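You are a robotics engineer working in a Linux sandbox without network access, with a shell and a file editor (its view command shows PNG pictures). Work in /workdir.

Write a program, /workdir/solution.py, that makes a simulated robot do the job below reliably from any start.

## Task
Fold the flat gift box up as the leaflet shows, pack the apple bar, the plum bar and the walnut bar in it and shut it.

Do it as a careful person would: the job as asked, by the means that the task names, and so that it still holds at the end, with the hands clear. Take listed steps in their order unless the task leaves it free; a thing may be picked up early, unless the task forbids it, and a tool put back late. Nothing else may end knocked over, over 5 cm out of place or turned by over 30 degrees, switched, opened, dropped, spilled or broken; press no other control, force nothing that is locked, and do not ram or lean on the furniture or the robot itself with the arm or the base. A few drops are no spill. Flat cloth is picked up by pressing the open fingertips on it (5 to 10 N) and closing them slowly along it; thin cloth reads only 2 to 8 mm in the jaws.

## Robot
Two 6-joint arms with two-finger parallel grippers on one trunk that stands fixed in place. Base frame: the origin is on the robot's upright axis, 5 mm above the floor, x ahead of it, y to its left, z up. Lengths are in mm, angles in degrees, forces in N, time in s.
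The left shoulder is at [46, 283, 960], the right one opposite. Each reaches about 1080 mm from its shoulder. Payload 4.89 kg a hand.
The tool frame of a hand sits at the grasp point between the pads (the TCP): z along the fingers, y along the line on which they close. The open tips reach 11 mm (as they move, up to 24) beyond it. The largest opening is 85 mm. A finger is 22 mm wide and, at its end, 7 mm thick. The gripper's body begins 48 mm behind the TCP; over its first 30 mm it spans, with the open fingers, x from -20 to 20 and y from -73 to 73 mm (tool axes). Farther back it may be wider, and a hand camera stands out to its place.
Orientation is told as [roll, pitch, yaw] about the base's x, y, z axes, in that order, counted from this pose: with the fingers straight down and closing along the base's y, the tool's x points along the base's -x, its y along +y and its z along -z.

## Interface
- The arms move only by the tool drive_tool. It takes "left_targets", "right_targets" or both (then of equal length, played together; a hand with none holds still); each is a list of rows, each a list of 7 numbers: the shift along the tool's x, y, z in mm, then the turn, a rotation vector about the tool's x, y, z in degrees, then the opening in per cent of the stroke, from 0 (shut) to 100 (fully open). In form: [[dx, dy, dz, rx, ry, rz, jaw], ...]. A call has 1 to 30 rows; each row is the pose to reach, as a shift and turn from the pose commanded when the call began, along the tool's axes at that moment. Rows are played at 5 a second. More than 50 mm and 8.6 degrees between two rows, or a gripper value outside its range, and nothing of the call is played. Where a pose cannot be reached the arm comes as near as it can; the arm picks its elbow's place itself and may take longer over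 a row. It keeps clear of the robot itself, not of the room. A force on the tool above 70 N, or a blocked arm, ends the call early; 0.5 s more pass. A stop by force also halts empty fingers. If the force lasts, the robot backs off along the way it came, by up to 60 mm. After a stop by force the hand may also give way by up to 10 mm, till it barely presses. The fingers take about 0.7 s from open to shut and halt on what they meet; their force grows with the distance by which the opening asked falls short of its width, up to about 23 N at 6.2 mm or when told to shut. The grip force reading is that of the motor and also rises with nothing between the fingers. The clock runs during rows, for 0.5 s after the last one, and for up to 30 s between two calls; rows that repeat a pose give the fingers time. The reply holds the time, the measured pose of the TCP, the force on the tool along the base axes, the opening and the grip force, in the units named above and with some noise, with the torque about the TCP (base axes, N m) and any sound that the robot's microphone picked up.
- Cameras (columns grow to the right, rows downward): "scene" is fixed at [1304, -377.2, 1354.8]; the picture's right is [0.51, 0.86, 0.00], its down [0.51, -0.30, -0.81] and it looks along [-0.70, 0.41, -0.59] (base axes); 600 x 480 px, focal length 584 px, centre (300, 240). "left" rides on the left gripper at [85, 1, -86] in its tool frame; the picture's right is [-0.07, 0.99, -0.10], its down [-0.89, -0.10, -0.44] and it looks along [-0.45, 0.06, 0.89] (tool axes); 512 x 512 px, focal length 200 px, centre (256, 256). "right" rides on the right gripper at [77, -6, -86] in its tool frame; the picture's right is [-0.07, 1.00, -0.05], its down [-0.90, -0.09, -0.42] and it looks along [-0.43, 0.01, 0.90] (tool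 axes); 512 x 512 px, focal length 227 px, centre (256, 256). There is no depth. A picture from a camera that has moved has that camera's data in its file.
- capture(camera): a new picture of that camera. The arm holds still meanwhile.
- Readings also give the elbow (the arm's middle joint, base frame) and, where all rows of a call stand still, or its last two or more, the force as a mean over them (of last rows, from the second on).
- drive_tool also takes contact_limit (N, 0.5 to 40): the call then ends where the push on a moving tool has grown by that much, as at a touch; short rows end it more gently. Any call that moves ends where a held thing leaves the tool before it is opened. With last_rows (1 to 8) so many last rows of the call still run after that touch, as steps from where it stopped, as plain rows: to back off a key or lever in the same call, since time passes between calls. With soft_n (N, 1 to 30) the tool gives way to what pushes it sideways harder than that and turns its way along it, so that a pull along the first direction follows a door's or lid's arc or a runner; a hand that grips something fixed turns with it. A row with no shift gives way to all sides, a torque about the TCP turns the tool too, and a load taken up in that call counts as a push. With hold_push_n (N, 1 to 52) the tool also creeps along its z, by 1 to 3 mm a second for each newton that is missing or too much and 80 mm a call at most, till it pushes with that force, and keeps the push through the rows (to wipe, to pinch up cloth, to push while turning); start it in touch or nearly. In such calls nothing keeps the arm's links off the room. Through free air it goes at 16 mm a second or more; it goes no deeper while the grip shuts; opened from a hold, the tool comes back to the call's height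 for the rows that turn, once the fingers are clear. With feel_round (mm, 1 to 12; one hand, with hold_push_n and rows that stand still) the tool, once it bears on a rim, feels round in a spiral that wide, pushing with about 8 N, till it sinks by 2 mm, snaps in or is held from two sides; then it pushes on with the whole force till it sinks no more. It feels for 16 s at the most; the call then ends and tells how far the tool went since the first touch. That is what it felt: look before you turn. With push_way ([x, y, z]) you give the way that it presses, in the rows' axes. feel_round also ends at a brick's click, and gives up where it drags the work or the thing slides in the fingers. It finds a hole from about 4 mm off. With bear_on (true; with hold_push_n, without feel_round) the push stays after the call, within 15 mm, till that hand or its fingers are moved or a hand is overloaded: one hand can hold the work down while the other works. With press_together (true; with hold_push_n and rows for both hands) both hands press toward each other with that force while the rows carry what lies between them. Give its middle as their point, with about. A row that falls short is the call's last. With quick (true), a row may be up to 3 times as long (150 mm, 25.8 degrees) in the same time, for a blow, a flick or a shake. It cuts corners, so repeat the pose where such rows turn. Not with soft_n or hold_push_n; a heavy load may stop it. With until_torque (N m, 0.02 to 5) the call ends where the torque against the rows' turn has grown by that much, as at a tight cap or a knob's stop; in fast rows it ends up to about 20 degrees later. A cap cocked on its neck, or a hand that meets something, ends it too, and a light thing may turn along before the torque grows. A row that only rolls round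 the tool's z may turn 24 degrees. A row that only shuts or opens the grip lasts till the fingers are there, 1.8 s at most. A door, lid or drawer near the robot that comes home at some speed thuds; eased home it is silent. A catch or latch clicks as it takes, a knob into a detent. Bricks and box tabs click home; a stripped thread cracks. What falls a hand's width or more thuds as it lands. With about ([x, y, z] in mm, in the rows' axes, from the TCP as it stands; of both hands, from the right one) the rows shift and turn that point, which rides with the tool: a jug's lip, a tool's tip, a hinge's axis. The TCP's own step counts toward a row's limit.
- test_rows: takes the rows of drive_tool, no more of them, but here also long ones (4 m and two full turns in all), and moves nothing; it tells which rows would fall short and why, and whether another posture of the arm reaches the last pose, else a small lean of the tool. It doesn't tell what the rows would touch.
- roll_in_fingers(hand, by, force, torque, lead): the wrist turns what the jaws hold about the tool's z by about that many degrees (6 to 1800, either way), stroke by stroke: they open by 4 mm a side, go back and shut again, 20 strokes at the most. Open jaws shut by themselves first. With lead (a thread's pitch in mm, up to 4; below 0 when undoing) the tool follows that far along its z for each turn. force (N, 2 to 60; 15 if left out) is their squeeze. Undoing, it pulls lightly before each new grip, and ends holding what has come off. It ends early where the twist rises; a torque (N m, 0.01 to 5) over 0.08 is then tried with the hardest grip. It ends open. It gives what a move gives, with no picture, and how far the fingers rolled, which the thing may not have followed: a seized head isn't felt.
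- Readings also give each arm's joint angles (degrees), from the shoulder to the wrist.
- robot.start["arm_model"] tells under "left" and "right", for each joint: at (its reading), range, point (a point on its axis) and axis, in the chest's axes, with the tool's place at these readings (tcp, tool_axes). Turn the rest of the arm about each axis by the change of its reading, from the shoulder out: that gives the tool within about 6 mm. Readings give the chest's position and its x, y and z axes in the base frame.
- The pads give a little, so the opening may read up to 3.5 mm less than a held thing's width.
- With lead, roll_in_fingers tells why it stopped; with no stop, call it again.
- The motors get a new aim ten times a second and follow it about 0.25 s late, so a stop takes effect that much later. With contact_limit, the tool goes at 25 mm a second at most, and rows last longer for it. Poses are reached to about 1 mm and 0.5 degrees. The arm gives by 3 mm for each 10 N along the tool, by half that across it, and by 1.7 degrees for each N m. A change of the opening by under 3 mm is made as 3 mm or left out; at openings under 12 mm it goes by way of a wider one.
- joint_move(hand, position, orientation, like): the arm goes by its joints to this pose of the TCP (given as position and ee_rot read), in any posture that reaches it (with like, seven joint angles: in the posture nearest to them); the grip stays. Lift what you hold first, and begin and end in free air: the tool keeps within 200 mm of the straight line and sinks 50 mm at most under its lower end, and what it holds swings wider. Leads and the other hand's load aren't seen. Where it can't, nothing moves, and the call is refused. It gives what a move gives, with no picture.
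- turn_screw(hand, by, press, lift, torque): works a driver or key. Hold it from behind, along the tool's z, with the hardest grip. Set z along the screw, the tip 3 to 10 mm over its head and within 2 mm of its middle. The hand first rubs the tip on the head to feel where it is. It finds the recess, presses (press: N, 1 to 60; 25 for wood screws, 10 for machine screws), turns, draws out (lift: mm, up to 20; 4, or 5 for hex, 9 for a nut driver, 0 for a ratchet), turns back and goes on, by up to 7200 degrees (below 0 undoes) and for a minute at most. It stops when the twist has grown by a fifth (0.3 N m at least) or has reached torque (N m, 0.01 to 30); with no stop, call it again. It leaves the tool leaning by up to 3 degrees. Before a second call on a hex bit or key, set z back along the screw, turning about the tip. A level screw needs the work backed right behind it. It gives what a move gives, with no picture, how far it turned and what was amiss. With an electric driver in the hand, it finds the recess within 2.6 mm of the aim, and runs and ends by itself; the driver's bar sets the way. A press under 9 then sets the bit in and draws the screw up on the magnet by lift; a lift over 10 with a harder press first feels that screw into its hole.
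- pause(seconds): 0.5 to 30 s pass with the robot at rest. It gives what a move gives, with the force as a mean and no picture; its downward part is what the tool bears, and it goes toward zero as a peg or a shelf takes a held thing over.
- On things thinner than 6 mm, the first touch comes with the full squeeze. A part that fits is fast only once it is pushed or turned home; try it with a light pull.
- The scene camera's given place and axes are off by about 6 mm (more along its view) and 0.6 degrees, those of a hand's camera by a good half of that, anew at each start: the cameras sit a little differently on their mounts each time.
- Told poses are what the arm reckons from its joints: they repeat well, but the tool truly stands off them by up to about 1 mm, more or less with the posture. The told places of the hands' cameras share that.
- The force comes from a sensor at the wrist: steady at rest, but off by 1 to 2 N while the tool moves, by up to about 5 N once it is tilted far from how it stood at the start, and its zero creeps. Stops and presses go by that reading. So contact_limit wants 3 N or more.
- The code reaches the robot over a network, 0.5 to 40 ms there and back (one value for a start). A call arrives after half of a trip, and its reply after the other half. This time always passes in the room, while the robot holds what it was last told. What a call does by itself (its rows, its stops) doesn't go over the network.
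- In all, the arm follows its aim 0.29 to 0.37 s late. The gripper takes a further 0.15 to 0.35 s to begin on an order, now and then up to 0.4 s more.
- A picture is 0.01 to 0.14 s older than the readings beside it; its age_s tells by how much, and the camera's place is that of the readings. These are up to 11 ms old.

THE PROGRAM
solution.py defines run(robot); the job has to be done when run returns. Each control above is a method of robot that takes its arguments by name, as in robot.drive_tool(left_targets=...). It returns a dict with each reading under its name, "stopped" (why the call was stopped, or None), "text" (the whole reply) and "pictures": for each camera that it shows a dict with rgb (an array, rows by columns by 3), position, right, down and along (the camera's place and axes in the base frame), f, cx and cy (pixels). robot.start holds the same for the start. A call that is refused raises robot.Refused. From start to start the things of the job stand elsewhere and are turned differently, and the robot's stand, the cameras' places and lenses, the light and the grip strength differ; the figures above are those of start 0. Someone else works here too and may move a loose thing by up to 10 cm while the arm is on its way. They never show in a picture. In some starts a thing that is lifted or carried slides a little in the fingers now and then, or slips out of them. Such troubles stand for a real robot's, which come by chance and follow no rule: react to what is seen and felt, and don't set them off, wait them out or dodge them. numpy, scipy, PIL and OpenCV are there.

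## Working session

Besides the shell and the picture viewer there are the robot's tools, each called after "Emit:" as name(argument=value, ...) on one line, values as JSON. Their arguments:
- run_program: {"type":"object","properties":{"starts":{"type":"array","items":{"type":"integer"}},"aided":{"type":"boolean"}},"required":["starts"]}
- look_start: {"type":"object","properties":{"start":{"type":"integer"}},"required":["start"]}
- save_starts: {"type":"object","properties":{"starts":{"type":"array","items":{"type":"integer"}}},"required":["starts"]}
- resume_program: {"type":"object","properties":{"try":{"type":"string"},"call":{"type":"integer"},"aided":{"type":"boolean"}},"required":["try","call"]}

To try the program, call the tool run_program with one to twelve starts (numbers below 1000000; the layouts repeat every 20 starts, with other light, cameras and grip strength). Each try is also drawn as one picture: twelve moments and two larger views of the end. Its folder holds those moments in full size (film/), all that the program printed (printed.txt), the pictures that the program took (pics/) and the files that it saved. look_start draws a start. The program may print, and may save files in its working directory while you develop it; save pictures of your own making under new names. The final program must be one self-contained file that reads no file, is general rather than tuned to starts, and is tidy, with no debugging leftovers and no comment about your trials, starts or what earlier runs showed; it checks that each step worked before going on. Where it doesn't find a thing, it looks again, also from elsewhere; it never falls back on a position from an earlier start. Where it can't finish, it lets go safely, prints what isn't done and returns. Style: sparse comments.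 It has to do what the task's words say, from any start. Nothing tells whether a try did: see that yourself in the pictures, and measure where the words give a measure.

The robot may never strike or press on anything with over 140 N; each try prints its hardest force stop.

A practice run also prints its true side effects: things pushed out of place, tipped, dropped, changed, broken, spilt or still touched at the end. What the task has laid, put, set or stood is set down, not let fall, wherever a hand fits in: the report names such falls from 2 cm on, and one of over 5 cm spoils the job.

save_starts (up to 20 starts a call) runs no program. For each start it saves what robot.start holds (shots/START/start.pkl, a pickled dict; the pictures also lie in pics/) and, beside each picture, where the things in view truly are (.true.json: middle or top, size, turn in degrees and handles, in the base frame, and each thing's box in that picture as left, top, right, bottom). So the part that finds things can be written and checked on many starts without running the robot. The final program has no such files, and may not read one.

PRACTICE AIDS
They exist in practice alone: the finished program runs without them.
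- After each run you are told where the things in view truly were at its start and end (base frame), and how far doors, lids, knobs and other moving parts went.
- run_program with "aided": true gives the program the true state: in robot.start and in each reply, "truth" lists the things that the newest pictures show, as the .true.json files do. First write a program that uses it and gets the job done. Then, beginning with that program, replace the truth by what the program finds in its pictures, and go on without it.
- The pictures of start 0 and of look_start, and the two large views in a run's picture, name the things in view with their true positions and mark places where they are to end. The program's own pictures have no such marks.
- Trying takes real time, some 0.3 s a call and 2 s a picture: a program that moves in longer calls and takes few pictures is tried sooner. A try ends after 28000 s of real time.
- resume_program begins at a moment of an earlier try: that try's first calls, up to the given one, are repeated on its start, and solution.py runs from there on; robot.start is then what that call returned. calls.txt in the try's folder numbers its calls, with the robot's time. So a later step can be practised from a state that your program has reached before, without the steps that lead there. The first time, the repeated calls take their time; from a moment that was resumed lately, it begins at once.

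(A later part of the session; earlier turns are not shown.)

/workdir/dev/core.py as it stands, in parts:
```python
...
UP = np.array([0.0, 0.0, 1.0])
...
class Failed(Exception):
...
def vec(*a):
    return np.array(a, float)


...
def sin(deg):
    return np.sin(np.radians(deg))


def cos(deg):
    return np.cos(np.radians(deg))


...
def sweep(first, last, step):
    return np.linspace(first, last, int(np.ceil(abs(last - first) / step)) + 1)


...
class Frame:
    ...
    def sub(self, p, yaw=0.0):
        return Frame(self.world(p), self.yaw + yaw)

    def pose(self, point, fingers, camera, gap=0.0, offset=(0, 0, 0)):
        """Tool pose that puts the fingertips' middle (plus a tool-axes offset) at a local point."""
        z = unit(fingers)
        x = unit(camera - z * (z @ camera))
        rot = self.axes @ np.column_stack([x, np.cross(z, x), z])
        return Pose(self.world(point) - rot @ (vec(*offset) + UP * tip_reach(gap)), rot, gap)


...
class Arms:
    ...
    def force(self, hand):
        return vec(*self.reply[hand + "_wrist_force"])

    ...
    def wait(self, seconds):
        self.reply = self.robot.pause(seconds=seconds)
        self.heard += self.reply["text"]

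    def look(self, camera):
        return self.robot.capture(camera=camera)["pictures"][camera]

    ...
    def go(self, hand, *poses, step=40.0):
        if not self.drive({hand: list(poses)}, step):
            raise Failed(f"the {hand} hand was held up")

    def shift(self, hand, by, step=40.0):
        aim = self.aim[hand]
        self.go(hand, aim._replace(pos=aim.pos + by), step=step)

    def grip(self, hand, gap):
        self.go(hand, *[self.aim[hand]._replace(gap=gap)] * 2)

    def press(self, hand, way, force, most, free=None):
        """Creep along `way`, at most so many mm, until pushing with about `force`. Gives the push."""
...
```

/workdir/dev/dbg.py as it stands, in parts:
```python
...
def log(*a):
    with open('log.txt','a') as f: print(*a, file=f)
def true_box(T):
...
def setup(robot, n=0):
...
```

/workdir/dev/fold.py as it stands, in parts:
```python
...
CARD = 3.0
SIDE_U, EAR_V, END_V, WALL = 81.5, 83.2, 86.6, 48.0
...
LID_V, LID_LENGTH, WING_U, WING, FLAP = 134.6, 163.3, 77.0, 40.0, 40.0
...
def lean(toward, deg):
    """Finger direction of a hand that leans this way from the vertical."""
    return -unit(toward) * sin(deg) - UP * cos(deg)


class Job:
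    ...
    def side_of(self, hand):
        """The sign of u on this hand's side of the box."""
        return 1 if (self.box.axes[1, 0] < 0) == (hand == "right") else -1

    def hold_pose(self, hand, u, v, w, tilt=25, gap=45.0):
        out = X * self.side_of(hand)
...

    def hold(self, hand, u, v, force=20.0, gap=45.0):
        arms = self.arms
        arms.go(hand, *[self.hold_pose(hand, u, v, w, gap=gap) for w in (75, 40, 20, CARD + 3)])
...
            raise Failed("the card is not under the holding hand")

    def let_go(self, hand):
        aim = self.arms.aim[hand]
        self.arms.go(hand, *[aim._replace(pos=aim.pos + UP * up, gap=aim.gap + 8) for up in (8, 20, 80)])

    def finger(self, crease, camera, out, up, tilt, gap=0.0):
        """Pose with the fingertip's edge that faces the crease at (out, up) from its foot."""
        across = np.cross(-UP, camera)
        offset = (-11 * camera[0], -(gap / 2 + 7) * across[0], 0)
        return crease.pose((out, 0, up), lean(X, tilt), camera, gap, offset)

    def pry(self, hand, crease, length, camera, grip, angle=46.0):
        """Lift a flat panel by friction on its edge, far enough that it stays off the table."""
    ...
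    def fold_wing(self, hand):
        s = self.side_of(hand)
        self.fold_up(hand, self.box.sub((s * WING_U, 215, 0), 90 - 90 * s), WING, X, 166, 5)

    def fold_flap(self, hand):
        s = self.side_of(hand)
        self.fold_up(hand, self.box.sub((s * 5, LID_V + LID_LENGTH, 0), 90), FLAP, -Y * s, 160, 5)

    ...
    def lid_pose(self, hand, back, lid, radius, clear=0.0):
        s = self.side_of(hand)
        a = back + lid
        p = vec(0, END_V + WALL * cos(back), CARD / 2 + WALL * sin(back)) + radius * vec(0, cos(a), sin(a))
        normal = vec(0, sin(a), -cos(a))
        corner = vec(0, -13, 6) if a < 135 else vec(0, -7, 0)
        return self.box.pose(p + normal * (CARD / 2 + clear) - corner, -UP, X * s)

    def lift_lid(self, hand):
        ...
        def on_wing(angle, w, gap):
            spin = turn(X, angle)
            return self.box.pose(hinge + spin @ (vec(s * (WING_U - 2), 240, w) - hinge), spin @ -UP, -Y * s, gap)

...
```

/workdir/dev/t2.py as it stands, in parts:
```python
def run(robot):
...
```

```bash
cd /workdir && cat dev/fold.py
```

```text
# ---------------------------------------------------------------- folding

CARD = 3.0
SIDE_U, EAR_V, END_V, WALL = 81.5, 83.2, 86.6, 48.0
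FRONT_LENGTH = 100.3
LID_V, LID_LENGTH, WING_U, WING, FLAP = 134.6, 163.3, 77.0, 40.0, 40.0
OTHER = {"left": "right", "right": "left"}
X, Y = vec(1, 0, 0), vec(0, 1, 0)


def lean(toward, deg):
    """Finger direction of a hand that leans this way from the vertical."""
    return -unit(toward) * sin(deg) - UP * cos(deg)


class Job:
    def __init__(self, robot):
        self.arms = Arms(robot)
        self.box = None

    def side_of(self, hand):
        """The sign of u on this hand's side of the box."""
        return 1 if (self.box.axes[1, 0] < 0) == (hand == "right") else -1

    def hold_pose(self, hand, u, v, w, tilt=25, gap=45.0):
        out = X * self.side_of(hand)
        return self.box.pose(out * u + vec(0, v, w), lean(out, tilt), out, gap, (11, 0, 0))

    def hold(self, hand, u, v, force=20.0, gap=45.0):
        arms = self.arms
        arms.go(hand, *[self.hold_pose(hand, u, v, w, gap=gap) for w in (75, 40, 20, CARD + 3)])
        if arms.press(hand, -UP, force, 22) < force / 2:
            raise Failed("the card is not under the holding hand")

    def let_go(self, hand):
        aim = self.arms.aim[hand]
        self.arms.go(hand, *[aim._replace(pos=aim.pos + UP * up, gap=aim.gap + 8) for up in (8, 20, 80)])

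    def finger(self, crease, camera, out, up, tilt, gap=0.0):
        """Pose with the fingertip's edge that faces the crease at (out, up) from its foot."""
        across = np.cross(-UP, camera)
        offset = (-11 * camera[0], -(gap / 2 + 7) * across[0], 0)
        return crease.pose((out, 0, up), lean(X, tilt), camera, gap, offset)

    def pry(self, hand, crease, length, camera, grip, angle=46.0):
        """Lift a flat panel by friction on its edge, far enough that it stays off the table."""
        arms = self.arms
        inward = -crease.axes[:, 0]
        arms.go(hand, *[self.finger(crease, camera, length + 4, up, 0) for up in (75, 12, 2)])
        free = arms.force(hand)
        arms.shift(hand, -UP * 3.0, step=2)
        bearing = arms.press(hand, -UP, 2.0, 2.4, free)
        arms.shift(hand, UP * max(0.0, bearing - 2) * GIVE_ALONG + inward * (4 + 0.4 * grip), step=3)
        arms.press(hand, inward, grip, 7, free)
        error = inward * ((arms.measured(hand).pos - self.finger(crease, camera, length, 0, 0).pos) @ inward)
        log('   edge off', error @ inward)
        slack = crease.local(arms.aim[hand].pos) - crease.local(self.finger(crease, camera, length, 0, 0).pos)
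        arc = []
        for a in sweep(4, angle, 4):
            radius = length + slack[0] - 0.05 * max(0, a - 30)
            arc.append(self.finger(crease, camera, radius * cos(a), radius * sin(a) + slack[2], 0))
        arms.go(hand, *arc, *arc[-1:] * 6, step=10)
        lifted = np.linalg.norm(free - arms.force(hand)) > 2.5
        arms.shift(hand, -inward * (length * (1 - cos(angle)) + 14) + UP * 4)
        return lifted

    def push_arc(self, crease, camera, length, first, last):
        """Poses that take a pried panel round its crease: first by its edge, then by its face."""
        poses = []
        for a in sweep(first, last, 9):
            tilt = np.interp(a, [12, 35], [8, 20]) * abs(camera[0])
            edge = vec(length * cos(a) + CARD / 2 * sin(a), CARD / 2 * (1 - cos(a)) + length * sin(a))
            lag = np.interp(a, [12, 50 if camera[0] else 25], [6, 11])
            back = min(a + tilt, 90) - a
            tip = edge - lag * vec(sin(back), cos(back))
            ledge = 6 * abs(camera[1]) * np.interp(a, [90, 135], [1, 0])
            poses.append(self.finger(crease, camera, tip[0] + ledge, tip[1], tilt))
        return poses

    def fold_up(self, hand, crease, length, camera, angle, dwell):
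        arms = self.arms
        if not any(self.pry(hand, crease, length, camera, grip) for grip in (18, 21, 21)):
            raise Failed("a panel would not lift")
        arms.go(hand, self.finger(crease, camera, length + 4 + 6 * abs(camera[1]), 4.5, 8 * camera[0]), step=15)
        arms.go(hand, *self.push_arc(crease, camera, length, 12, angle), step=9)
        arms.wait(dwell)
        arms.go(hand, *self.push_arc(crease, camera, length, angle, angle / 2)[::2])
        arms.shift(hand, UP * 40)

    def fold_side(self, hand, dwell):
        s = self.side_of(hand)
        self.fold_up(hand, self.box.sub((s * SIDE_U, 0, 0), 90 - 90 * s), WALL, X, SIDE_TOP, dwell)

    def ear_pose(self, s, e, angle, w, radius=42.0, slant=6.0):
        along = vec(-s * sin(angle), e * cos(angle), 0)
        normal = vec(s * cos(angle), e * sin(angle), 0)
        clear = CARD / 2 + 11 * abs(normal[0]) + 9 * abs(normal[1])
        p = vec(s * (SIDE_U + w * np.tan(np.radians(slant))), e * EAR_V, w) + along * radius + normal * clear
        return self.box.pose(p, lean(X * s, slant), X * s)

    def fold_ear(self, hand, e, top):
        arms, s = self.arms, self.side_of(hand)
        arms.go(hand, self.ear_pose(s, e, -42, 75), self.ear_pose(s, e, -42, 26))
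        arms.go(hand, *[self.ear_pose(s, e, a, 26) for a in sweep(-25, top, 14)], step=15)
        arms.wait(3)
        arms.go(hand, *[self.ear_pose(s, e, a, 26) for a in sweep(top, top / 2, 25)], self.ear_pose(s, e, top / 2, 75))

    def fold_ears(self, hand):
        self.fold_ear(hand, 1, 163)
        self.fold_ear(hand, -1, 156)
        s = self.side_of(hand)
        crease = self.box.sub((s * SIDE_U, 0, 0), 90 - 90 * s)
        self.arms.go(hand, *[self.finger(crease, X, out, up, 12) for out, up in ((30, 75), (30, 34))])
        self.arms.go(hand, *[self.finger(crease, X, out, up, 12)
                             for out, up in ((10, 34), (0, 34), (0, 34), (0, 34), (20, 34), (30, 75))], step=20)

    def front_pose(self, hand, out, up, gap=0.0, tilt=0.0):
        """Pose with the outer pad's lower edge at (out, up) from the front crease."""
        s = self.side_of(hand)
        return self.box.pose((24 * s, -END_V - out, up + 1), lean(-Y, tilt) - X * s * 0.2, X * s, gap, (0, s * gap / 2, 0))

    def lift_front(self, hand):
        crease = self.box.sub((0, -END_V - WALL, 0), -90)
        if not any(self.pry(hand, crease, FRONT_LENGTH - WALL, Y * self.side_of(hand), grip, 64) for grip in (18, 21, 21)):
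            raise Failed("the front wall would not lift")

    def raise_front(self, hand):
        arms = self.arms
        path = [(124, 30), (124, 4)] + [(91 * cos(a) + 13, 91 * sin(a) - 15) for a in sweep(12, 66, 8)]
        path += [(84 * cos(a) + 13, 84 * sin(a) - 6) for a in sweep(72, 106, 8)]
        poses = [self.front_pose(hand, *p) for p in path]
        arms.go(hand, *poses[:6], step=14)
        arms.go(hand, *poses[6:11], step=14)
        arms.go(hand, *poses[11:14], step=14)
        arms.go(hand, *poses[14:], step=14)

    def bend_front(self, hand):
        arms = self.arms
        arms.go(hand, *[self.front_pose(hand, *p) for p in ((-19, 70), (-26, 64), (-29, 56), (-28, 49), (-26, 44))], step=3)
        arms.wait(3)
        arms.go(hand, *[self.front_pose(hand, *p) for p in ((-28, 56), (-20, 72), (0, 84), (25, 92), (60, 100))])

    def lock_front(self, hand):
        arms = self.arms
        arms.go(hand, *[self.front_pose(hand, out, up, 70, 42) for out, up in ((85, 80), (65, 55), (45, 32))])
        arms.go(hand, *[self.front_pose(hand, 41 * cos(a) + 1, 41 * sin(a) + 1, 70, 42) for a in sweep(48, 90, 10)])
        arms.go(hand, *[self.front_pose(hand, 1, *p) for p in ((42, 42, 42), (34, 40, 36), (27, 32, 27))], step=3)
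        arms.go(hand, *[self.front_pose(hand, 1, *p) for p in ((24, 21, 17), (21, 14, 8), (19, 8, 0))], step=2)
        other = OTHER[hand]
        self.let_go(other)
        arms.go(other, *[self.hold_pose(other, 58, -EAR_V, w, 25, 0) for w in (85, 70, 60)], step=15)
        free = arms.force(other)
        arms.press(other, -UP, 8, 10, free)
        arms.press(other, -UP, 20, 10, free)
        arms.grip(hand, 12)
        arms.press(other, -UP, 32, 10, free)
        arms.press(other, -UP, 50, 10, free)
        arms.look(hand)
        arms.shift(other, UP * 50)


    def fold_wing(self, hand):
        s = self.side_of(hand)
        self.fold_up(hand, self.box.sub((s * WING_U, 215, 0), 90 - 90 * s), WING, X, 166, 5)

    def fold_flap(self, hand):
        s = self.side_of(hand)
        self.fold_up(hand, self.box.sub((s * 5, LID_V + LID_LENGTH, 0), 90), FLAP, -Y * s, 160, 5)

    def wall_pose(self, hand, w, gap):
        s = self.side_of(hand)
        return self.box.pose((24 * s, -EAR_V, w), lean(X * s, 11), X * s, gap)

    def take_wall(self, hand):
        self.arms.go(hand, *[self.wall_pose(hand, w, 34) for w in (90, 60, 40, 24)])
        self.arms.grip(hand, 0)

    def lid_pose(self, hand, back, lid, radius, clear=0.0):
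        s = self.side_of(hand)
        a = back + lid
        p = vec(0, END_V + WALL * cos(back), CARD / 2 + WALL * sin(back)) + radius * vec(0, cos(a), sin(a))
        normal = vec(0, sin(a), -cos(a))
        corner = vec(0, -13, 6) if a < 135 else vec(0, -7, 0)
        return self.box.pose(p + normal * (CARD / 2 + clear) - corner, -UP, X * s)

    def lift_lid(self, hand):
        arms, s = self.arms, self.side_of(hand)
        hinge = vec(0, END_V, CARD / 2)

        def on_wing(angle, w, gap):
            spin = turn(X, angle)
            return self.box.pose(hinge + spin @ (vec(s * (WING_U - 2), 240, w) - hinge), spin @ -UP, -Y * s, gap)

        arms.go(hand, on_wing(0, 90, 40), on_wing(0, 60, 40), on_wing(0, 18, 40))
        arms.grip(hand, 0)
        arms.go(hand, *[on_wing(a, 18, 0) for a in sweep(0, 42, 5)])
        arms.wait(2)
        arms.go(hand, on_wing(34, 18, 0), on_wing(26, 18, 0))
        arms.grip(hand, 30)
        arms.go(hand, on_wing(26, 80, 30))
```

```bash
cd /workdir && cat dev/dbg.py dev/t1.py dev/t2.py dev/lg dev/mk.sh dev/vis.py dev/mont.py; ls runs/021_start0 runs/021_start0/pics | tail -30
```

```text
# ---- dev only
import pickle, sys
SHORT = {'right side':'RS','left side':'LS','right front ear':'RFE','left front ear':'LFE','right back ear':'RBE','left back ear':'LBE','front wall':'FW','wall top':'WT','inner wall':'IW','back wall':'BW','lid':'LID','lid flap':'FLAP','right lid wing':'RW','left lid wing':'LW'}
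def f1(v): return '('+','.join(f'{x:.1f}' for x in v)+')'
def log(*a):
    with open('log.txt','a') as f: print(*a, file=f)
def true_box(T):
    T = {t['name'].replace('flat gift box','').strip(): t for t in T}
    ref = {'right side':(81.5,0),'left side':(-81.5,0),'front wall':(0,-86.6),'back wall':(0,86.6)}
    A = [(0,0)]+[ref[n] for n in ref if n in T]; Bp = [T['']['centre'][:2]]+[T[n]['pivot'][:2] for n in ref if n in T]
    ys = [T['']['yaw']]
    A, Bp = np.array(A,float), np.array(Bp,float)
    a, b = A-A.mean(0), Bp-Bp.mean(0)
    yaw = T['']['yaw']
    if len(A) > 2: yaw += wrap(np.degrees(np.arctan2((a[:,0]*b[:,1]-a[:,1]*b[:,0]).sum(), (a*b).sum()))-yaw)*.6
    o = Bp.mean(0)-turn(UP,yaw)[:2,:2]@A.mean(0)
    z = (T['']['centre'][2]+sum(T['']['foot_top_z']))/3-1.5
    return Frame((*o,z), yaw)
class Spy:
    def __init__(s, robot, n=0):
        s.r, s.start, s.Refused, s.n = robot, robot.start, robot.Refused, n
        s.job = None; s.seen = {}; s.truth = robot.start.get('truth')
    def __getattr__(s, name):
        def call(**kw):
            r = getattr(s.r, name)(**kw); s.n += 1
            fr = sys._getframe(1)
            while fr.f_back and type(fr.f_locals.get('self')).__name__ != 'Job' and fr.f_code.co_name not in ('run','main'): fr = fr.f_back
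            line = f"{s.n} {fr.f_code.co_name}"
            B = s.job.box if s.job and s.job.box else Frame((0,0,0),0)
            if name == 'capture': line += ' cap '+kw['camera']
            if name == 'test_rows':
                log(line, r['text'][:200]); return r
            if 'left_position' in r and name != 'capture':
                line += f" {r['time_s']:.0f}s"
                for h in ('left','right'):
                    if h+'_targets' in kw or name != 'drive_tool':
                        R = Rotation.from_euler('xyz', r[h+'_ee_rot'], degrees=True).as_matrix() @ np.diag([-1.,1,-1])
                        g = r[h+'_finger_gap']
                        line += f" {h[0]}{f1(B.local(vec(*r[h+'_position'])+R[:,2]*tip_reach(g)))} F{f1(vec(*r[h+'_wrist_force'])@B.axes)}" + (f" g{g:.0f}" if g > 1 else '')
            if r.get('truth'):
                s.truth = r['truth']; line += ' |'
                for t in r['truth']:
                    n = t['name'].replace('flat gift box','').strip()
                    if n == '' or n.endswith(' bar'):
                        c = B.local(t['centre']); k = n[:1] or 'B'
                        v = vec(*c, wrap(t['yaw']-B.yaw), t['tilt']); txt = f"{k}({c[0]:.0f},{c[1]:.0f},{c[2]:.0f},{v[3]:.0f}d"+(f",tilt{t['tilt']}" if t['tilt'] else '')+')'
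                        if n: v = vec(*t['centre'], t['yaw'], t['tilt']); s.seen.setdefault(k, v)
                    elif 'now' in t: k = SHORT[n]; v = vec(t['now']); txt = f"{k}={t['now']:.0f}"
                    else: continue
                    if np.abs(v-s.seen.get(k, 0)).max() > (.9 if len(v) == 1 else 1.3): s.seen[k] = v; line += ' '+txt
            extra = [l[:160] for l in r['text'].split('\n') if not l.startswith(('left_','right_','time_s','chest','left joints','right joints'))] if name != 'capture' else []
            log(line, *extra)
            return r
        return call
def setup(robot, n=0):
    spy = Spy(robot, n); job = Job(spy); spy.job = job
    for h in job.arms.aim:
        a = job.arms.aim[h]; F = job.arms.force(h)
        if a.gap < 1: a = a._replace(gap=0.)
        if np.linalg.norm(F) > 3: a = a._replace(pos=a.pos - a.rot@((F@a.rot)*vec(.25,.25,.35)))
        job.arms.aim[h] = a
    if spy.truth:
        if not any(t['name']=='flat gift box' for t in spy.truth): job.arms.look('scene')
        job.box = true_box(spy.truth)
    return spy, job, job.arms
def run(robot):
    spy, job, arms = setup(robot)
    global SIDE_TOP
    SIDE_TOP = 160 if abs(robot.start['pictures']['scene']['f']-584.3)<.6 else 148
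    arms.drive({'left':[job.hold_pose('left',60,0,220)], 'right':[job.hold_pose('right',140,0,150,0)]})
    try:
        job.hold('left', 25, 0, 36)
        job.fold_side('right', 6)
        job.let_go('left')
        arms.go('left', job.hold_pose('left',135,0,90,0))
        job.hold('right', 25, 0, 36)
        job.fold_side('left', 6)
        job.fold_ears('left')
        job.let_go('right')
        arms.go('right', job.hold_pose('right',110,100,90,10))
        job.hold('left', 35, 36, 36, 20.)
        job.box = true_box(spy.truth)
        job.fold_ears('right')
        job.lift_front('right')
        job.box = true_box(spy.truth)
        job.raise_front('right')
        job.roll_front('right')
        arms.wait(2); arms.grip('right', 25); arms.shift('right', UP*80)
    except Failed as e: log('FAILED', e)
    arms.look('right')
def run(robot):
    spy, job, arms = setup(robot, 65)
    try:
        job.bend_front('right')
        job.lock_front('right')
        if 'click' not in arms.heard: raise Failed('no click')
        arms.grip('right', 0)
        arms.shift('right', -job.box.axes[:,1]*90, step=15)
        job.box = true_box(spy.truth)
        arms.grip('right', 30)
        arms.shift('right', UP*80)
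        arms.go('right', job.hold_pose('right',140,215,90,0,0))
        job.hold('left', 25, 200, 36)
        arms.look('right')
        job.fold_wing('right')
        job.fold_flap('right')
        job.let_go('left')
        arms.go('left', job.hold_pose('left',135,215,90,0))
        job.hold('right', 25, 200, 36)
        job.fold_wing('left')
        job.let_go('right')
        arms.look('scene')
    except Failed as e: log('FAILED', e)
#!/bin/bash
# lg [first line] [run-dir suffix]
cd /workdir; date +%T; d=$(ls -d runs/*$2 | tail -1); echo $d; tail -n +${1:-1} $d/log.txt | grep -v '^[0-9]* \(hold\|let_go\) ' | sed 's/; the commanded pose is now the measured one//; s/\.[0-9]\([,)]\)/\1/g;' | cut -c1-200
#!/bin/bash
cd /workdir/dev; cat "$@" > /workdir/solution.py
import numpy as np, cv2, json
from PIL import Image
def load(f):
    d = json.load(open(f.replace('.png','.json')))
    d = {k: (np.array(v) if isinstance(v, list) else v) for k, v in d.items()}
    d['rgb'] = np.array(Image.open(f).convert('RGB')); return d
def proj(pic, P):
    q = np.asarray(P, float) - pic['position']
    z = q @ pic['along']
    return np.stack([pic['cx'] + pic['f']*(q @ pic['right'])/z, pic['cy'] + pic['f']*(q @ pic['down'])/z], -1), z
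def ortho(pic, o, ex, ey, us, vs):
    U, Vv = np.meshgrid(us, vs)
    P = o + U[..., None]*ex + Vv[..., None]*ey
    uv, z = proj(pic, P)
    uv[z < 10] = -100
    return cv2.remap(pic['rgb'], (uv[..., 0]-.5).astype('f4'), (uv[..., 1]-.5).astype('f4'), cv2.INTER_CUBIC)
def truth(i):
    T={}
    for c in ['scene','left','right']:
        for t in json.load(open(f'/workdir/shots/{i}/pics/000_{c}.true.json'))['things']: T[t['name']]=t
    return T
import sys, glob
from PIL import Image, ImageDraw
# usage: mont.py out cols scale files...
out, cols, sc = sys.argv[1], int(sys.argv[2]), float(sys.argv[3])
fs = sys.argv[4:]
ims = []
for f in fs:
    im = Image.open(f).convert('RGB')
    if 'left' in f or 'right' in f: im = im.rotate(180)
    im = im.resize((int(im.width*sc), int(im.height*sc)), Image.LANCZOS)
    ImageDraw.Draw(im).text((3,3), f.split('/')[-1], fill=(255,255,0))
    ims.append(im)
w = max(i.width for i in ims); h = max(i.height for i in ims)
M = Image.new('RGB', (w*cols, h*((len(ims)+cols-1)//cols)))
for k, im in enumerate(ims): M.paste(im, (k%cols*w, k//cols*h))
M.save(out)
runs/021_start0:
calls.txt
film
film.png
log.txt
pics
printed.txt
solution.py

runs/021_start0/pics:
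111_right.json
111_right.png
```

```bash
cd /workdir && dev/lg; rm -f /tmp/m.png; python3 dev/mont.py /tmp/m.png 1 2 runs/021_start0/pics/111_right.png; ls runs/021_start0/film
```

```text
10:55:17
runs/021_start0
66 bend_front 156s r(23,-60,47) F(0,-0,5) | B(0,-0,2,0d) IW=104 WT=15 LBE=93 RFE=90 LS=89 FW=90 RS=88 LFE=90 RBE=92
67 bend_front 160s l(-25,33,6) F(-2,0,30) g22 r(23,-60,46) F(0,-0,4) | IW=106
68 bend_front 162s r(24,-146,100) F(-0,-0,0) | IW=59 WT=4 FW=51 LFE=88 RFE=88
69 lock_front 164s r(24,-105,56) F(-0,-1,-1) g70 |
70 lock_front 166s r(23,-62,66) F(-1,-4,-1) g71 | RFE=90 FW=89 LFE=90
71 lock_front 170s r(23,-73,36) F(-0,-3,4) g31 | WT=12 IW=108 FW=90
72 lock_front 173s r(24,-81,26) F(-0,-0,15) g12 | WT=45 IW=126
74 lock_front 177s l(-49,-85,61) F(-0,-0,-0) | WT=57 IW=121
75 lock_front 179s l(-50,-85,58) F(-0,-0,-0) |
76 lock_front 180s l(-49,-84,57) F(-0,0,4) |
77 lock_front 181s l(-49,-84,57) F(-1,-0,5) | WT=58
78 lock_front 182s l(-49,-85,56) F(-1,-0,6) | IW=120
79 lock_front 183s l(-49,-85,56) F(-2,-2,14) | WT=62 IW=118
80 lock_front 184s l(-50,-85,55) F(-3,-3,19) | WT=66 IW=114
81 lock_front 185s r(24,-82,19) F(0,0,1) g12 | WT=69 IW=109
82 lock_front 186s l(-49,-84,55) F(-2,-4,28) |
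83 lock_front 187s l(-49,-84,55) F(-4,-7,44) |
84 lock_front cap right |
85 lock_front 188s l(-49,-85,85) F(-0,-0,0) | WT=64 FW=90
FAILED no click
00_0s.png
01_18s.png
02_31s.png
03_48s.png
04_60s.png
05_80s.png
06_92s.png
07_111s.png
08_126s.png
09_152s.png
10_170s.png
11_188s.png
```

View /tmp/m.png

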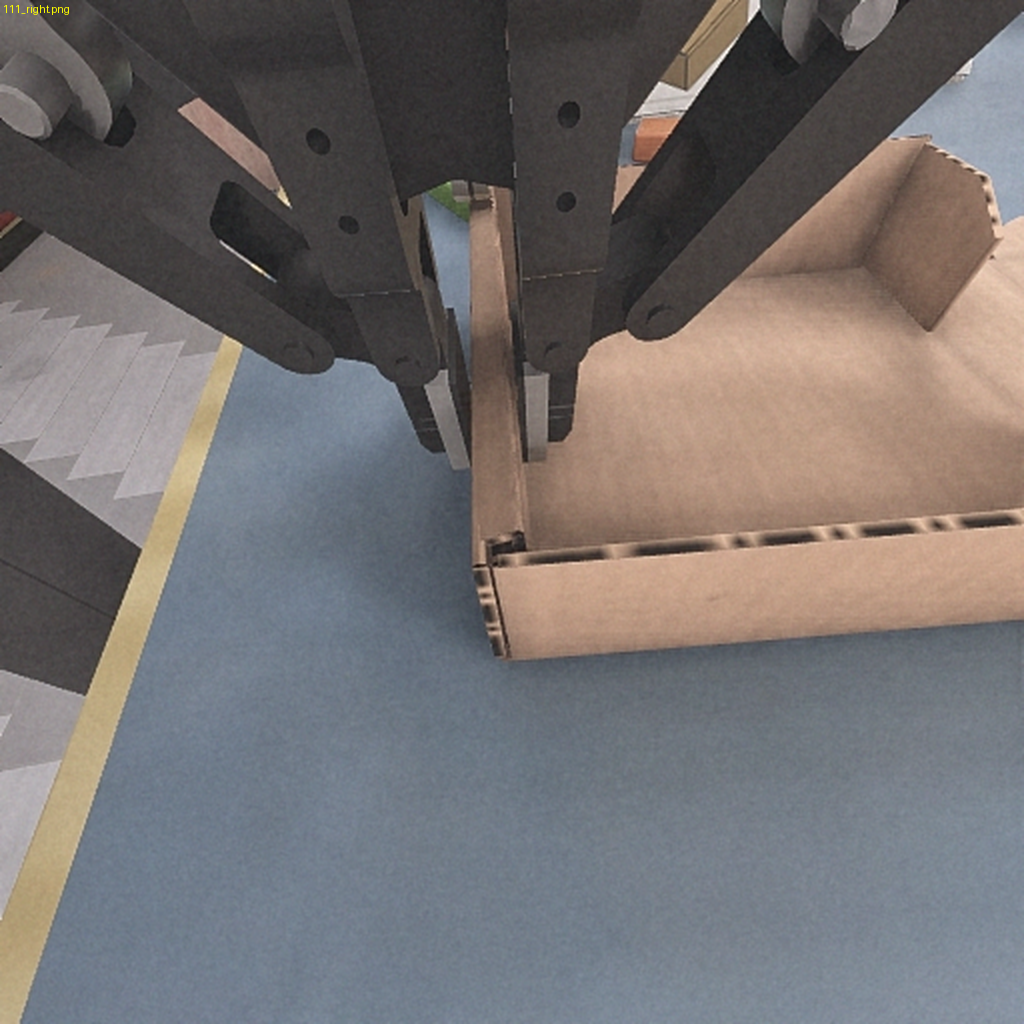

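```bash
cd /workdir && python3 - <<'E'
s=open('dev/fold.py').read()
s=s.replace("""        arms.grip(hand, 12)
        arms.press(other, -UP, 32, 10, free)
        arms.press(other, -UP, 50, 10, free)
        arms.look(hand)
""","""        arms.press(other, -UP, 32, 10, free)
        arms.press(other, -UP, 45, 10, free)
        if 'click' not in arms.heard: arms.press(other, -UP, 60, 10, free)
        if 'click' not in arms.heard: arms.grip(hand, 0)
""").replace("X, SIDE_TOP, dwell","X, 160, dwell")
open('dev/fold.py','w').write(s)
E
cd dev && ./mk.sh core.py fold.py dbg.py t2.py
```

```text
(no output)
```

Emit:
resume_program(try="018_start0", call=65, aided=true)

```text
start 0: the program ran to its end; ended at 296 s after 70 calls; force stops 0; side effects: none; picture: runs/022_start0/film.png
truly, at the start (base frame, mm): flat gift box middle [617.0, -68.0, 737.0], turned -83.0 degrees; apple bar middle [508.0, 120.0, 743.0], turned 124.0 degrees; flat gift box inside top [618.0, -68.0, 738.0], turned -83.0 degrees; plum bar middle [918.0, 180.0, 743.0], turned -153.0 degrees; walnut bar middle [662.0, 180.0, 743.0], turned -14.0 degrees; flat gift box right side middle [629.0, -173.0, 737.0], turned to 0.0 degrees (shut 90.0, open 0.0); flat gift box right front ear middle [517.0, -186.0, 737.0], turned to -0.0 degrees (shut 90.0, open 0.0); leaflet middle [653.0, 361.0, 868.0], turned 11.0 degrees; flat gift box right back ear middle [738.0, -160.0, 737.0], turned to 0.0 degrees (shut 90.0, open 0.0); flat gift box front wall middle [507.0, -81.0, 737.0], turned to -0.0 degrees (shut 90.0, open 0.0); flat gift box wall top middle [480.0, -84.0, 737.0], turned to -0.0 degrees (shut 90.0, open 0.0); flat gift box inner wall middle [453.0, -87.0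, 737.0], turned to 0.0 degrees (shut 90.0, open 0.0); flat gift box back wall middle [727.0, -55.0, 737.0], turned to -0.0 degrees (shut 90.0, open 0.0); flat gift box right lid wing middle [846.0, -138.0, 737.0], turned to 0.0 degrees (shut 90.0, open 0.0); flat gift box left side middle [605.0, 37.0, 737.0], turned to 0.0 degrees (shut 90.0, open 0.0); flat gift box left front ear middle [493.0, 24.0, 737.0], turned to -0.0 degrees (shut 90.0, open 0.0)
truly, at the end (base frame, mm): flat gift box middle [534.0, -81.0, 737.0], turned -83.0 degrees; apple bar middle [508.0, 120.0, 743.0], turned 124.0 degrees; flat gift box inside top [535.0, -81.0, 738.0], turned -83.0 degrees; plum bar middle [918.0, 180.0, 743.0], turned -153.0 degrees; walnut bar middle [662.0, 180.0, 743.0], turned -14.0 degrees; flat gift box left lid wing middle [743.0, 20.0, 755.0], turned to 94.3 degrees (shut 90.0, open 0.0); flat gift box right lid wing middle [760.0, -130.0, 755.0], turned to 92.9 degrees (shut 90.0, open 0.0); flat gift box lid middle [748.0, -55.0, 737.0], turned to 0.0 degrees (shut 90.0, open 0.0); flat gift box back wall middle [644.0, -68.0, 737.0], turned to -0.0 degrees (shut 90.0, open 0.0); flat gift box right back ear middle [622.0, -126.0, 761.0], turned to 92.0 degrees (shut 90.0, open 0.0); flat gift box lid flap middle [848.0, -43.0, 743.0], turned to 18.1 degrees (shut 90.0, open 0.0); flat gift box left back ear middle [608.0, -17.0, 761.0], turned to 93.3 degrees (shut 90.0, open 0.0); flat gift box right side middle [543.0, -162.0, 761.0], turned to 89.2 degrees (shut 90.0, open 0.0); flat gift box left side middle [524.0, 0.0, 761.0], turned to 89.6 degrees (shut 90.0, open 0.0); flat gift box wall top middle [451.0, -91.0, 786.0], turned to 77.8 degrees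 (shut 90.0, open 0.0); flat gift box inner wall middle [454.0, -90.0, 763.0], turned to 101.1 degrees (shut 90.0, open 0.0)
truly, parts that move: flat gift box right side turns from 90 (shut) to 0 (open) degrees: 0 at the start, 0 to 89.2 on the way, 89.2 at the end; flat gift box right front ear turns from 90 (shut) to 0 (open) degrees: -0 at the start, -0 to 90.1 on the way, 89.6 at the end; flat gift box right back ear turns from 90 (shut) to 0 (open) degrees: 0 at the start, 0 to 92 on the way, 92 at the end; flat gift box front wall turns from 90 (shut) to 0 (open) degrees: -0 at the start, -0 to 90.6 on the way, 89.6 at the end; flat gift box wall top turns from 90 (shut) to 0 (open) degrees: -0 at the start, -0 to 79.7 on the way, 77.8 at the end; flat gift box inner wall turns from 90 (shut) to 0 (open) degrees: 0 at the start, 0 to 125.6 on the way, 101.1 at the end; flat gift box back wall turns from 90 (shut) to 0 (open) degrees: -0 at the start, -0.1 to -0 on the way, -0 at the end; flat gift box right lid wing turns from 90 (shut) to 0 (open) degrees: 0 at the start, 0 to 158.8 on the way, 92.9 at the end
```

```bash
cd /workdir && dev/lg 6
```

```text
10:59:32
runs/022_start0
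71 lock_front 170s r(23,-73,36) F(-0,-3,4) g31 | WT=12 IW=108 FW=90
72 lock_front 173s r(24,-81,26) F(-0,-0,15) g12 | WT=45 IW=126
74 lock_front 177s l(-49,-85,61) F(-0,-0,-0) | WT=57 IW=121
75 lock_front 179s l(-50,-85,58) F(-0,-0,-0) |
76 lock_front 180s l(-49,-84,57) F(-0,0,4) |
77 lock_front 181s l(-49,-84,57) F(-1,-0,5) | WT=58
78 lock_front 182s l(-49,-85,56) F(-1,-0,6) | IW=120
79 lock_front 183s l(-49,-85,56) F(-2,-2,14) | WT=62 IW=118
80 lock_front 184s l(-50,-85,55) F(-3,-3,19) | WT=66 IW=114
81 lock_front 185s l(-50,-84,55) F(-2,-3,27) | WT=73 IW=108
82 lock_front 186s l(-50,-84,54) F(-5,-5,39) | WT=80 IW=101 heard: click, click
83 lock_front 187s l(-49,-84,86) F(-0,-0,-0) | FW=90
84 run 190s r(24,-84,19) F(-0,-0,-0) g10 |
85 run 192s r(24,-173,19) F(0,-0,0) g10 | B(0,-90,3,0d)
86 run 193s r(24,-84,19) F(0,-0,0) g30 | B(0,-1,1,-0d) WT=78
87 run 194s r(24,-84,99) F(0,-0,-0) g30 |
88 run 196s r(128,215,90) F(-0,0,-0) |
92 run cap right |
93 pry 205s r(132,214,2) F(-0,-0,-0) |
94 pry 206s r(132,214,-0) F(0,0,-0) |
95 pry 207s r(131,215,-0) F(0,0,0) |
96 pry 208s r(131,215,-0) F(0,1,2) |
97 pry 209s r(127,215,-0) F(17,-1,3) |
   edge off 0.873204997080924
98 pry 214s r(117,215,25) F(18,-0,8) | RW=41
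99 pry 214s r(135,215,24) F(-0,0,0) | RW=17
100 fold_up 216s r(131,215,2) F(0,-0,-0) |
101 fold_up 220s r(58,215,9) F(-0,-1,5) | RW=158
102 fold_up 226s l(-18,198,5) F(-6,-3,36) g48 r(59,215,8) F(-0,-0,4) |
103 fold_up 228s r(91,214,25) F(0,-0,0) | RW=93
104 fold_up 229s r(92,214,66) F(0,-0,0) |
105 pry 232s r(5,348,1) F(-0,-0,0) |
106 pry 233s r(4,348,-0) F(0,-0,0) |
107 pry 234s r(4,348,-0) F(0,-0,0) |
108 pry 234s r(4,348,-1) F(0,-1,2) |
109 pry 236s r(4,341,-0) F(-0,13,1) |
110 pry 237s r(5,341,-0) F(-0,16,0) |
   edge off 4.265102241172102
111 pry 241s r(5,330,25) F(1,13,8) | FLAP=42
112 pry 242s r(4,351,23) F(-0,0,-0) | FLAP=18
113 fold_up 243s r(4,354,4) F(0,0,0) |
114 fold_up 248s r(5,278,12) F(0,-0,0) |
115 fold_up 253s l(-17,198,5) F(-5,-4,35) g48 r(4,277,13) F(0,0,0) |
116 fold_up 255s r(3,312,30) F(0,0,0) |
117 fold_up 256s r(4,312,70) F(0,-0,0) |
119 run 260s l(-124,213,84) F(0,0,-0) g44 |
123 pry 270s l(-134,211,-1) F(-1,-0,2) |
124 pry 271s l(-134,211,-1) F(-2,-0,8) |
125 pry 273s l(-128,212,-1) F(-14,-1,9) |
126 pry 274s l(-128,212,-1) F(-18,-1,9) |
   edge off 0.4136192867983861
127 pry 278s l(-119,213,19) F(-21,1,5) | B(3,1,1,-0d) LW=30
128 pry 280s l(-136,212,21) F(-0,0,-0) | LW=10
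129 fold_up 281s l(-134,211,0) F(-1,-2,5) |
130 fold_up 285s l(-62,212,5) F(-3,0,11) | LW=160
131 fold_up 291s l(-62,212,5) F(-4,0,11) r(19,201,5) F(10,-4,29) g48 |
132 fold_up 293s l(-93,211,20) F(-0,0,-1) | LW=94
133 fold_up 294s l(-93,212,60) F(-1,0,-0) |
135 run cap scene |
```

```bash
cd /workdir && python3 - <<'E'
s=open('dev/fold.py').read()
s=s.replace("""        lifted = np.linalg.norm(free - arms.force(hand)) > 2.5
        arms.shift(hand, -inward * (length * (1 - cos(angle)) + 14) + UP * 4)
""","""        lifted = np.linalg.norm(free - arms.force(hand)) > 2.5
        if not (lifted and stay):
            arms.shift(hand, -inward * (length * (1 - cos(angle)) + 14) + UP * 4)
""").replace("grip, angle=46.0):","grip, angle=46.0, stay=False):")
a=s.index("    def push_arc"); b=s.index("    def fold_up")
s=s[:a]+'''    def push_pose(self, crease, camera, length, angle, tilt, lag):
        """Pose that holds a panel at this angle, the fingertip `lag` short of its edge."""
        edge = vec(length * cos(angle) + CARD / 2 * sin(angle), CARD / 2 * (1 - cos(angle)) + length * sin(angle))
        back = min(angle + tilt, 90) - angle
        return self.finger(crease, camera, *(edge - lag * vec(sin(back), cos(back))), tilt)

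    def push_arc(self, crease, camera, length, first, last):
        return [self.push_pose(crease, camera, length, a, np.interp(a, [12, 35], [8, 20]),
                               np.interp(a, [12, 50], [6, 11])) for a in sweep(first, last, 9)]

'''+s[b:]
a=s.index("    def fold_flap"); b=s.index("    def wall_pose")
s=s[:a]+'''    def fold_flap(self, hand):
        arms = self.arms
        crease = self.box.sub((self.side_of(hand) * 20, LID_V + LID_LENGTH, 0), 90)
        if not any(self.pry(hand, crease, FLAP, -X, grip, 50, stay=True) for grip in (18, 21, 21)):
            raise Failed("the flap would not lift")
        arms.go(hand, *[self.push_pose(crease, -X, FLAP, a, 0, np.interp(a, [55, 90], [4, 11]))
                        for a in sweep(62, 100, 8)], step=9)
        arms.go(hand, *[self.push_pose(crease, -X, FLAP, a, 0, 11) for a in sweep(100, 178, 8)], step=9)
        arms.wait(6)
        arms.go(hand, *[self.push_pose(crease, -X, FLAP, a, 0, 11) for a in sweep(170, 80, 18)])
        arms.shift(hand, UP * 50)

'''+s[b:]
a=s.index("    def lid_pose"); b=s.index("    def lift_lid")
s=s[:a]+'''    def lid_pose(self, hand, angle):
        u = 25 * self.side_of(hand)
        if angle <= 90:
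            return self.push_pose(self.box.sub((u, END_V, 0), 90), -X, WALL + LID_LENGTH, angle, 0, 20)
        return self.push_pose(self.box.sub((u, END_V, WALL), 90), -X, LID_LENGTH, angle, 0,
                              np.interp(angle, [110, 170], [20, 45]))

    def rim_pose(self, hand, w):
        s = self.side_of(hand)
        return self.box.pose((45 * s, -EAR_V, w), lean(X * s * 0.4 - Y, 35), X * s)

'''+s[b:]
s=s.replace("for a in sweep(0, 42, 5)])","for a in sweep(0, 60, 5)])").replace("""        arms.go(hand, on_wing(34, 18, 0), on_wing(26, 18, 0))
        arms.grip(hand, 30)
        arms.go(hand, on_wing(26, 80, 30))""","""        arms.go(hand, *[on_wing(a, 18, 0) for a in sweep(60, 36, 8)])
        arms.grip(hand, 30)
        arms.go(hand, on_wing(36, 80, 30))""")
open('dev/fold.py','w').write(s)
open('dev/t3.py','w').write('''def run(robot):
    spy, job, arms = setup(robot, 104)
    try:
        arms.shift('right', UP*30)
        job.fold_flap('right')
        arms.go('right', job.hold_pose('right',135,215,110,10))
        job.let_go('left')
        arms.go('left', job.hold_pose('left',135,215,90,0))
        job.hold('right', 25, 200, 36)
        job.fold_wing('left')
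        job.let_go('right')
        arms.go('right', job.hold_pose('right',135,215,110,10))
        arms.go('left', job.hold_pose('left',100,100,110))
        job.hold('left', 35, 0, 25, 20.)
        arms.look('scene')
        job.box = true_box(spy.truth)
        job.lift_lid('right')
        p = job.lid_pose('right', 18)
        arms.go('right', p._replace(pos=p.pos+UP*150), p)
        arms.go('right', *[job.lid_pose('right', a) for a in sweep(18, 50, 5)])
        arms.go('right', *[job.lid_pose('right', a) for a in sweep(50, 96, 5)])
        arms.wait(3)
        arms.go('right', *[job.lid_pose('right', a) for a in sweep(96, 40, 8)])
        job.let_go('left')
        arms.go('left', job.rim_pose('left', 90), job.rim_pose('left', 58))
        arms.press('left', -UP, 15, 12)
        for a, b in ((40, 90), (90, 110), (110, 130), (130, 150), (150, 160), (160, 165), (165, 169)):
            arms.go('right', *[job.lid_pose('right', x) for x in sweep(a, b, 5)])
        arms.look('right')
        arms.shift('left', UP*8)
        arms.shift('left', UP*30 - job.box.axes[:,1]*40 - job.box.axes[:,0]*40)
        for a, b in ((169, 173), (173, 177), (177, 179)):
            arms.go('right', *[job.lid_pose('right', x) for x in sweep(a, b, 2)])
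        arms.press('right', -UP, 12, 8)
        arms.wait(5)
        arms.shift('right', UP*100)
        arms.wait(5)
    except Failed as e: log('FAILED', e)
    arms.look('right'); arms.look('scene')
''')
E
cd dev && ./mk.sh core.py fold.py dbg.py t3.py
```

```text
(no output)
```

Emit:
resume_program(try="022_start0", call=104, aided=true)

```text
start 0: the program ran to its end; ended at 372 s after 70 calls; force stops 0; side effects: orchard box lid is still touched; picture: runs/023_start0/film.png
truly, at the start (base frame, mm): flat gift box middle [617.0, -68.0, 737.0], turned -83.0 degrees; apple bar middle [508.0, 120.0, 743.0], turned 124.0 degrees; flat gift box inside top [618.0, -68.0, 738.0], turned -83.0 degrees; plum bar middle [918.0, 180.0, 743.0], turned -153.0 degrees; walnut bar middle [662.0, 180.0, 743.0], turned -14.0 degrees; flat gift box right side middle [629.0, -173.0, 737.0], turned to 0.0 degrees (shut 90.0, open 0.0); flat gift box right front ear middle [517.0, -186.0, 737.0], turned to -0.0 degrees (shut 90.0, open 0.0); leaflet middle [653.0, 361.0, 868.0], turned 11.0 degrees; flat gift box right back ear middle [738.0, -160.0, 737.0], turned to 0.0 degrees (shut 90.0, open 0.0); flat gift box front wall middle [507.0, -81.0, 737.0], turned to -0.0 degrees (shut 90.0, open 0.0); flat gift box wall top middle [480.0, -84.0, 737.0], turned to -0.0 degrees (shut 90.0, open 0.0); flat gift box inner wall middle [453.0, -87.0, 737.0], turned to 0.0 degrees (shut 90.0, open 0.0); flat gift box back wall middle [727.0, -55.0, 737.0], turned to -0.0 degrees (shut 90.0, open 0.0); flat gift box right lid wing middle [846.0, -138.0, 737.0], turned to 0.0 degrees (shut 90.0, open 0.0); flat gift box left side middle [605.0, 37.0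, 737.0], turned to 0.0 degrees (shut 90.0, open 0.0); flat gift box left front ear middle [493.0, 24.0, 737.0], turned to -0.0 degrees (shut 90.0, open 0.0)
truly, at the end (base frame, mm): flat gift box middle [534.0, -86.0, 737.0], turned -91.0 degrees; apple bar middle [508.0, 120.0, 743.0], turned 124.0 degrees; plum bar middle [918.0, 180.0, 743.0], turned -153.0 degrees; walnut bar middle [662.0, 180.0, 743.0], turned -14.0 degrees; flat gift box lid flap middle [490.0, -86.0, 866.0], turned to 102.1 degrees (shut 90.0, open 0.0); flat gift box lid middle [563.0, -87.0, 834.0], turned to 61.2 degrees (shut 90.0, open 0.0); flat gift box wall top middle [418.0, -85.0, 778.0], turned to 44.8 degrees (shut 90.0, open 0.0); flat gift box left front ear middle [450.0, -32.0, 761.0], turned to 87.8 degrees (shut 90.0, open 0.0); flat gift box right lid wing middle [548.0, -163.0, 821.0], turned to 90.8 degrees (shut 90.0, open 0.0); flat gift box inner wall middle [442.0, -85.0, 786.0], turned to 70.9 degrees (shut 90.0, open 0.0); flat gift box front wall middle [432.0, -85.0, 756.0], turned to 52.3 degrees (shut 90.0, open 0.0); flat gift box left lid wing middle [560.0, 9.0, 834.0], turned to 6.8 degrees (shut 90.0, open 0.0); flat gift box right side middle [533.0, -168.0, 761.0], turned to 88.9 degrees (shut 90.0, open 0.0); flat gift box right front ear middle [448.0, -138.0, 761.0], turned to 87.5 degrees (shut 90.0, open 0.0); flat gift box left side middle [535.0, -4.0, 761.0], turned to 89.0 degrees (shut 90.0, open 0.0); flat gift box right back ear middle [617.0, -142.0, 761.0], turned to 88.9 degrees (shut 90.0, open 0.0)
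truly, parts that move: flat gift box right side turns from 90 (shut) to 0 (open) degrees: 0 at the start, 0 to 89.2 on the way, 88.9 at the end; flat gift box right front ear turns from 90 (shut) to 0 (open) degrees: -0 at the start, -0 to 90.1 on the way, 87.5 at the end; flat gift box right back ear turns from 90 (shut) to 0 (open) degrees: 0 at the start, 0 to 107.7 on the way, 88.9 at the end; flat gift box front wall turns from 90 (shut) to 0 (open) degrees: -0 at the start, -0 to 90.6 on the way, 52.3 at the end; flat gift box wall top turns from 90 (shut) to 0 (open) degrees: -0 at the start, -0 to 79.7 on the way, 44.8 at the end; flat gift box inner wall turns from 90 (shut) to 0 (open) degrees: 0 at the start, 0 to 125.6 on the way, 70.9 at the end; flat gift box back wall turns from 90 (shut) to 0 (open) degrees: -0 at the start, -0.1 to 90.6 on the way, 89.2 at the end; flat gift box right lid wing turns from 90 (shut) to 0 (open) degrees: 0 at the start, 0 to 158.8 on the way, 90.8 at the end
```

```bash
cd /workdir && dev/lg 1
```

```text
11:07:39
runs/023_start0
105 run 230s r(92,214,97) F(0,-0,0) | B(0,0,2,-0d) RW=93 LBE=93 RBE=92 LS=90 RS=89 IW=101 LFE=90
106 pry 234s r(19,352,1) F(-0,-0,0) |
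107 pry 235s r(19,353,0) F(-1,-0,2) |
108 pry 236s r(20,347,0) F(0,18,0) |
   edge off 1.8000875538641457
109 pry 241s r(21,334,30) F(1,14,9) | FLAP=48
110 fold_flap 243s r(20,306,29) F(0,3,-1) | FLAP=95
111 fold_flap 246s r(19,280,6) F(0,2,5) | FLAP=172
112 fold_flap 252s l(-17,198,6) F(-5,-4,35) g48 r(19,280,6) F(0,2,5) |
113 fold_flap 254s r(20,316,29) F(-0,-0,-0) | FLAP=102
114 fold_flap 255s r(19,317,79) F(0,-0,-0) |
115 run 258s r(123,214,111) F(0,-0,0) g45 |
117 run 262s l(-125,211,85) F(-0,-0,-0) g45 |
121 pry 270s l(-134,211,-0) F(-2,-0,4) |
122 pry 271s l(-134,211,-0) F(-4,-4,11) |
123 pry 273s l(-128,212,0) F(-15,-2,10) |
124 pry 274s l(-128,212,0) F(-18,-3,10) |
   edge off 0.3645747329634455
125 pry 278s l(-120,213,18) F(-22,2,4) | B(2,-1,2,-0d) LW=28
126 pry 280s l(-137,211,21) F(-0,0,-0) | LW=9
127 fold_up 282s l(-133,211,1) F(-2,-2,7) |
128 fold_up 286s l(-62,212,6) F(-5,-0,11) | LW=160
129 fold_up 292s l(-62,212,6) F(-5,-0,11) r(19,202,6) F(8,-3,29) g47 |
130 fold_up 294s l(-93,211,20) F(-1,0,-0) | LW=94
131 fold_up 294s l(-94,211,60) F(-0,0,-1) |
133 run 298s r(123,215,112) F(-0,-0,0) g45 |
134 run 300s l(-91,97,108) F(-0,0,-0) g46 |
138 run cap scene |
139 lift_lid 308s r(74,239,18) F(0,-0,0) g39 | B(0,0,2,0d)
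140 lift_lid 309s r(76,239,17) F(3,0,0) g3 | RW=91
141 lift_lid 312s r(75,149,142) F(2,0,-5) g3 | LID=2 BW=59
142 lift_lid 315s l(-28,-1,6) F(-5,-2,31) g21 r(75,149,142) F(2,0,-5) g3 |
143 lift_lid 317s r(75,200,105) F(2,-1,0) g3 | BW=35
144 lift_lid 318s r(74,200,105) F(-0,-1,-0) g30 | LID=-1 BW=19
145 lift_lid 320s r(74,165,155) F(-0,-0,-0) g30 |
146 run 323s r(24,303,47) F(-0,10,2) | LID=-4 BW=18
147 run 325s r(24,235,141) F(-0,0,-0) | LID=6 BW=46
148 run 328s r(29,89,193) F(9,16,0) | B(3,-2,3,-2d,tilt1) LID=18 BW=77
149 run 331s l(-25,-4,7) F(0,-13,28) g21 r(27,88,192) F(6,12,0) | LID=20
150 run 334s r(25,260,116) F(0,-0,0) | LID=6 BW=33
152 run 338s l(-46,-86,53) F(-0,-0,2) |
153 run 339s l(-46,-87,52) F(-1,-1,10) |
154 run 340s l(-46,-86,51) F(-2,-3,16) | FW=90
155 run 343s r(24,99,192) F(-0,0,-0) | LID=14
156 run 345s r(24,50,184) F(0,1,0) | LID=17 BW=91
157 run 346s r(24,12,153) F(0,0,1) | LID=38
158 run 348s r(24,2,142) F(2,24,58) | WT=71 LID=43 IW=108 LS=88 LW=73 RBE=103
159 run 350s r(24,-15,94) F(-0,-0,4) | B(4,2,2,-8d) WT=24 LID=68 FW=87 IW=70 LS=79 LW=18 RBE=108
160 run 351s r(24,-18,83) F(-0,-0,5) | LID=73 WT=28 IW=80 LS=81 LW=12 RBE=104
161 run 352s r(24,-17,81) F(1,-2,21) | LID=74 WT=33 IW=81 LS=82 LW=10 RBE=92
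162 run cap right |
163 run 353s l(-46,-86,52) F(-0,-0,-1) | LID=76 WT=37 IW=84 LW=9 LS=83
164 run 354s l(-86,-126,82) F(-0,-0,-1) | LID=78 FLAP=114 IW=83 WT=44 LW=5
165 run 355s r(24,-19,67) F(-0,-3,8) | LID=81 FLAP=118 IW=89 WT=50 LW=0 LS=85
166 run 356s r(24,-20,60) F(-0,-2,8) | LID=84 FLAP=119 IW=90 WT=56 LS=87 LW=-5
167 run 358s r(24,-20,55) F(-0,-3,7) | LID=87 IW=92 WT=57 LS=88
168 run 359s r(24,-20,51) F(-0,-3,9) | LID=89 FLAP=122
169 run 360s r(24,-19,50) F(-0,-2,14) | IW=93 LS=89
170 run 365s l(-86,-126,82) F(-0,-0,-1) r(24,-19,50) F(0,-0,16) | LID=91 WT=55 RBE=90 BW=89
171 run 367s r(25,-20,144) F(0,0,0) | FLAP=102 LID=61 WT=45 LFE=88 IW=71 FW=52 LW=7 RFE=88 RBE=89
172 run 372s l(-86,-126,81) F(-0,0,-0) r(24,-19,144) F(0,0,0) |
173 run cap right |
174 run cap scene |
```

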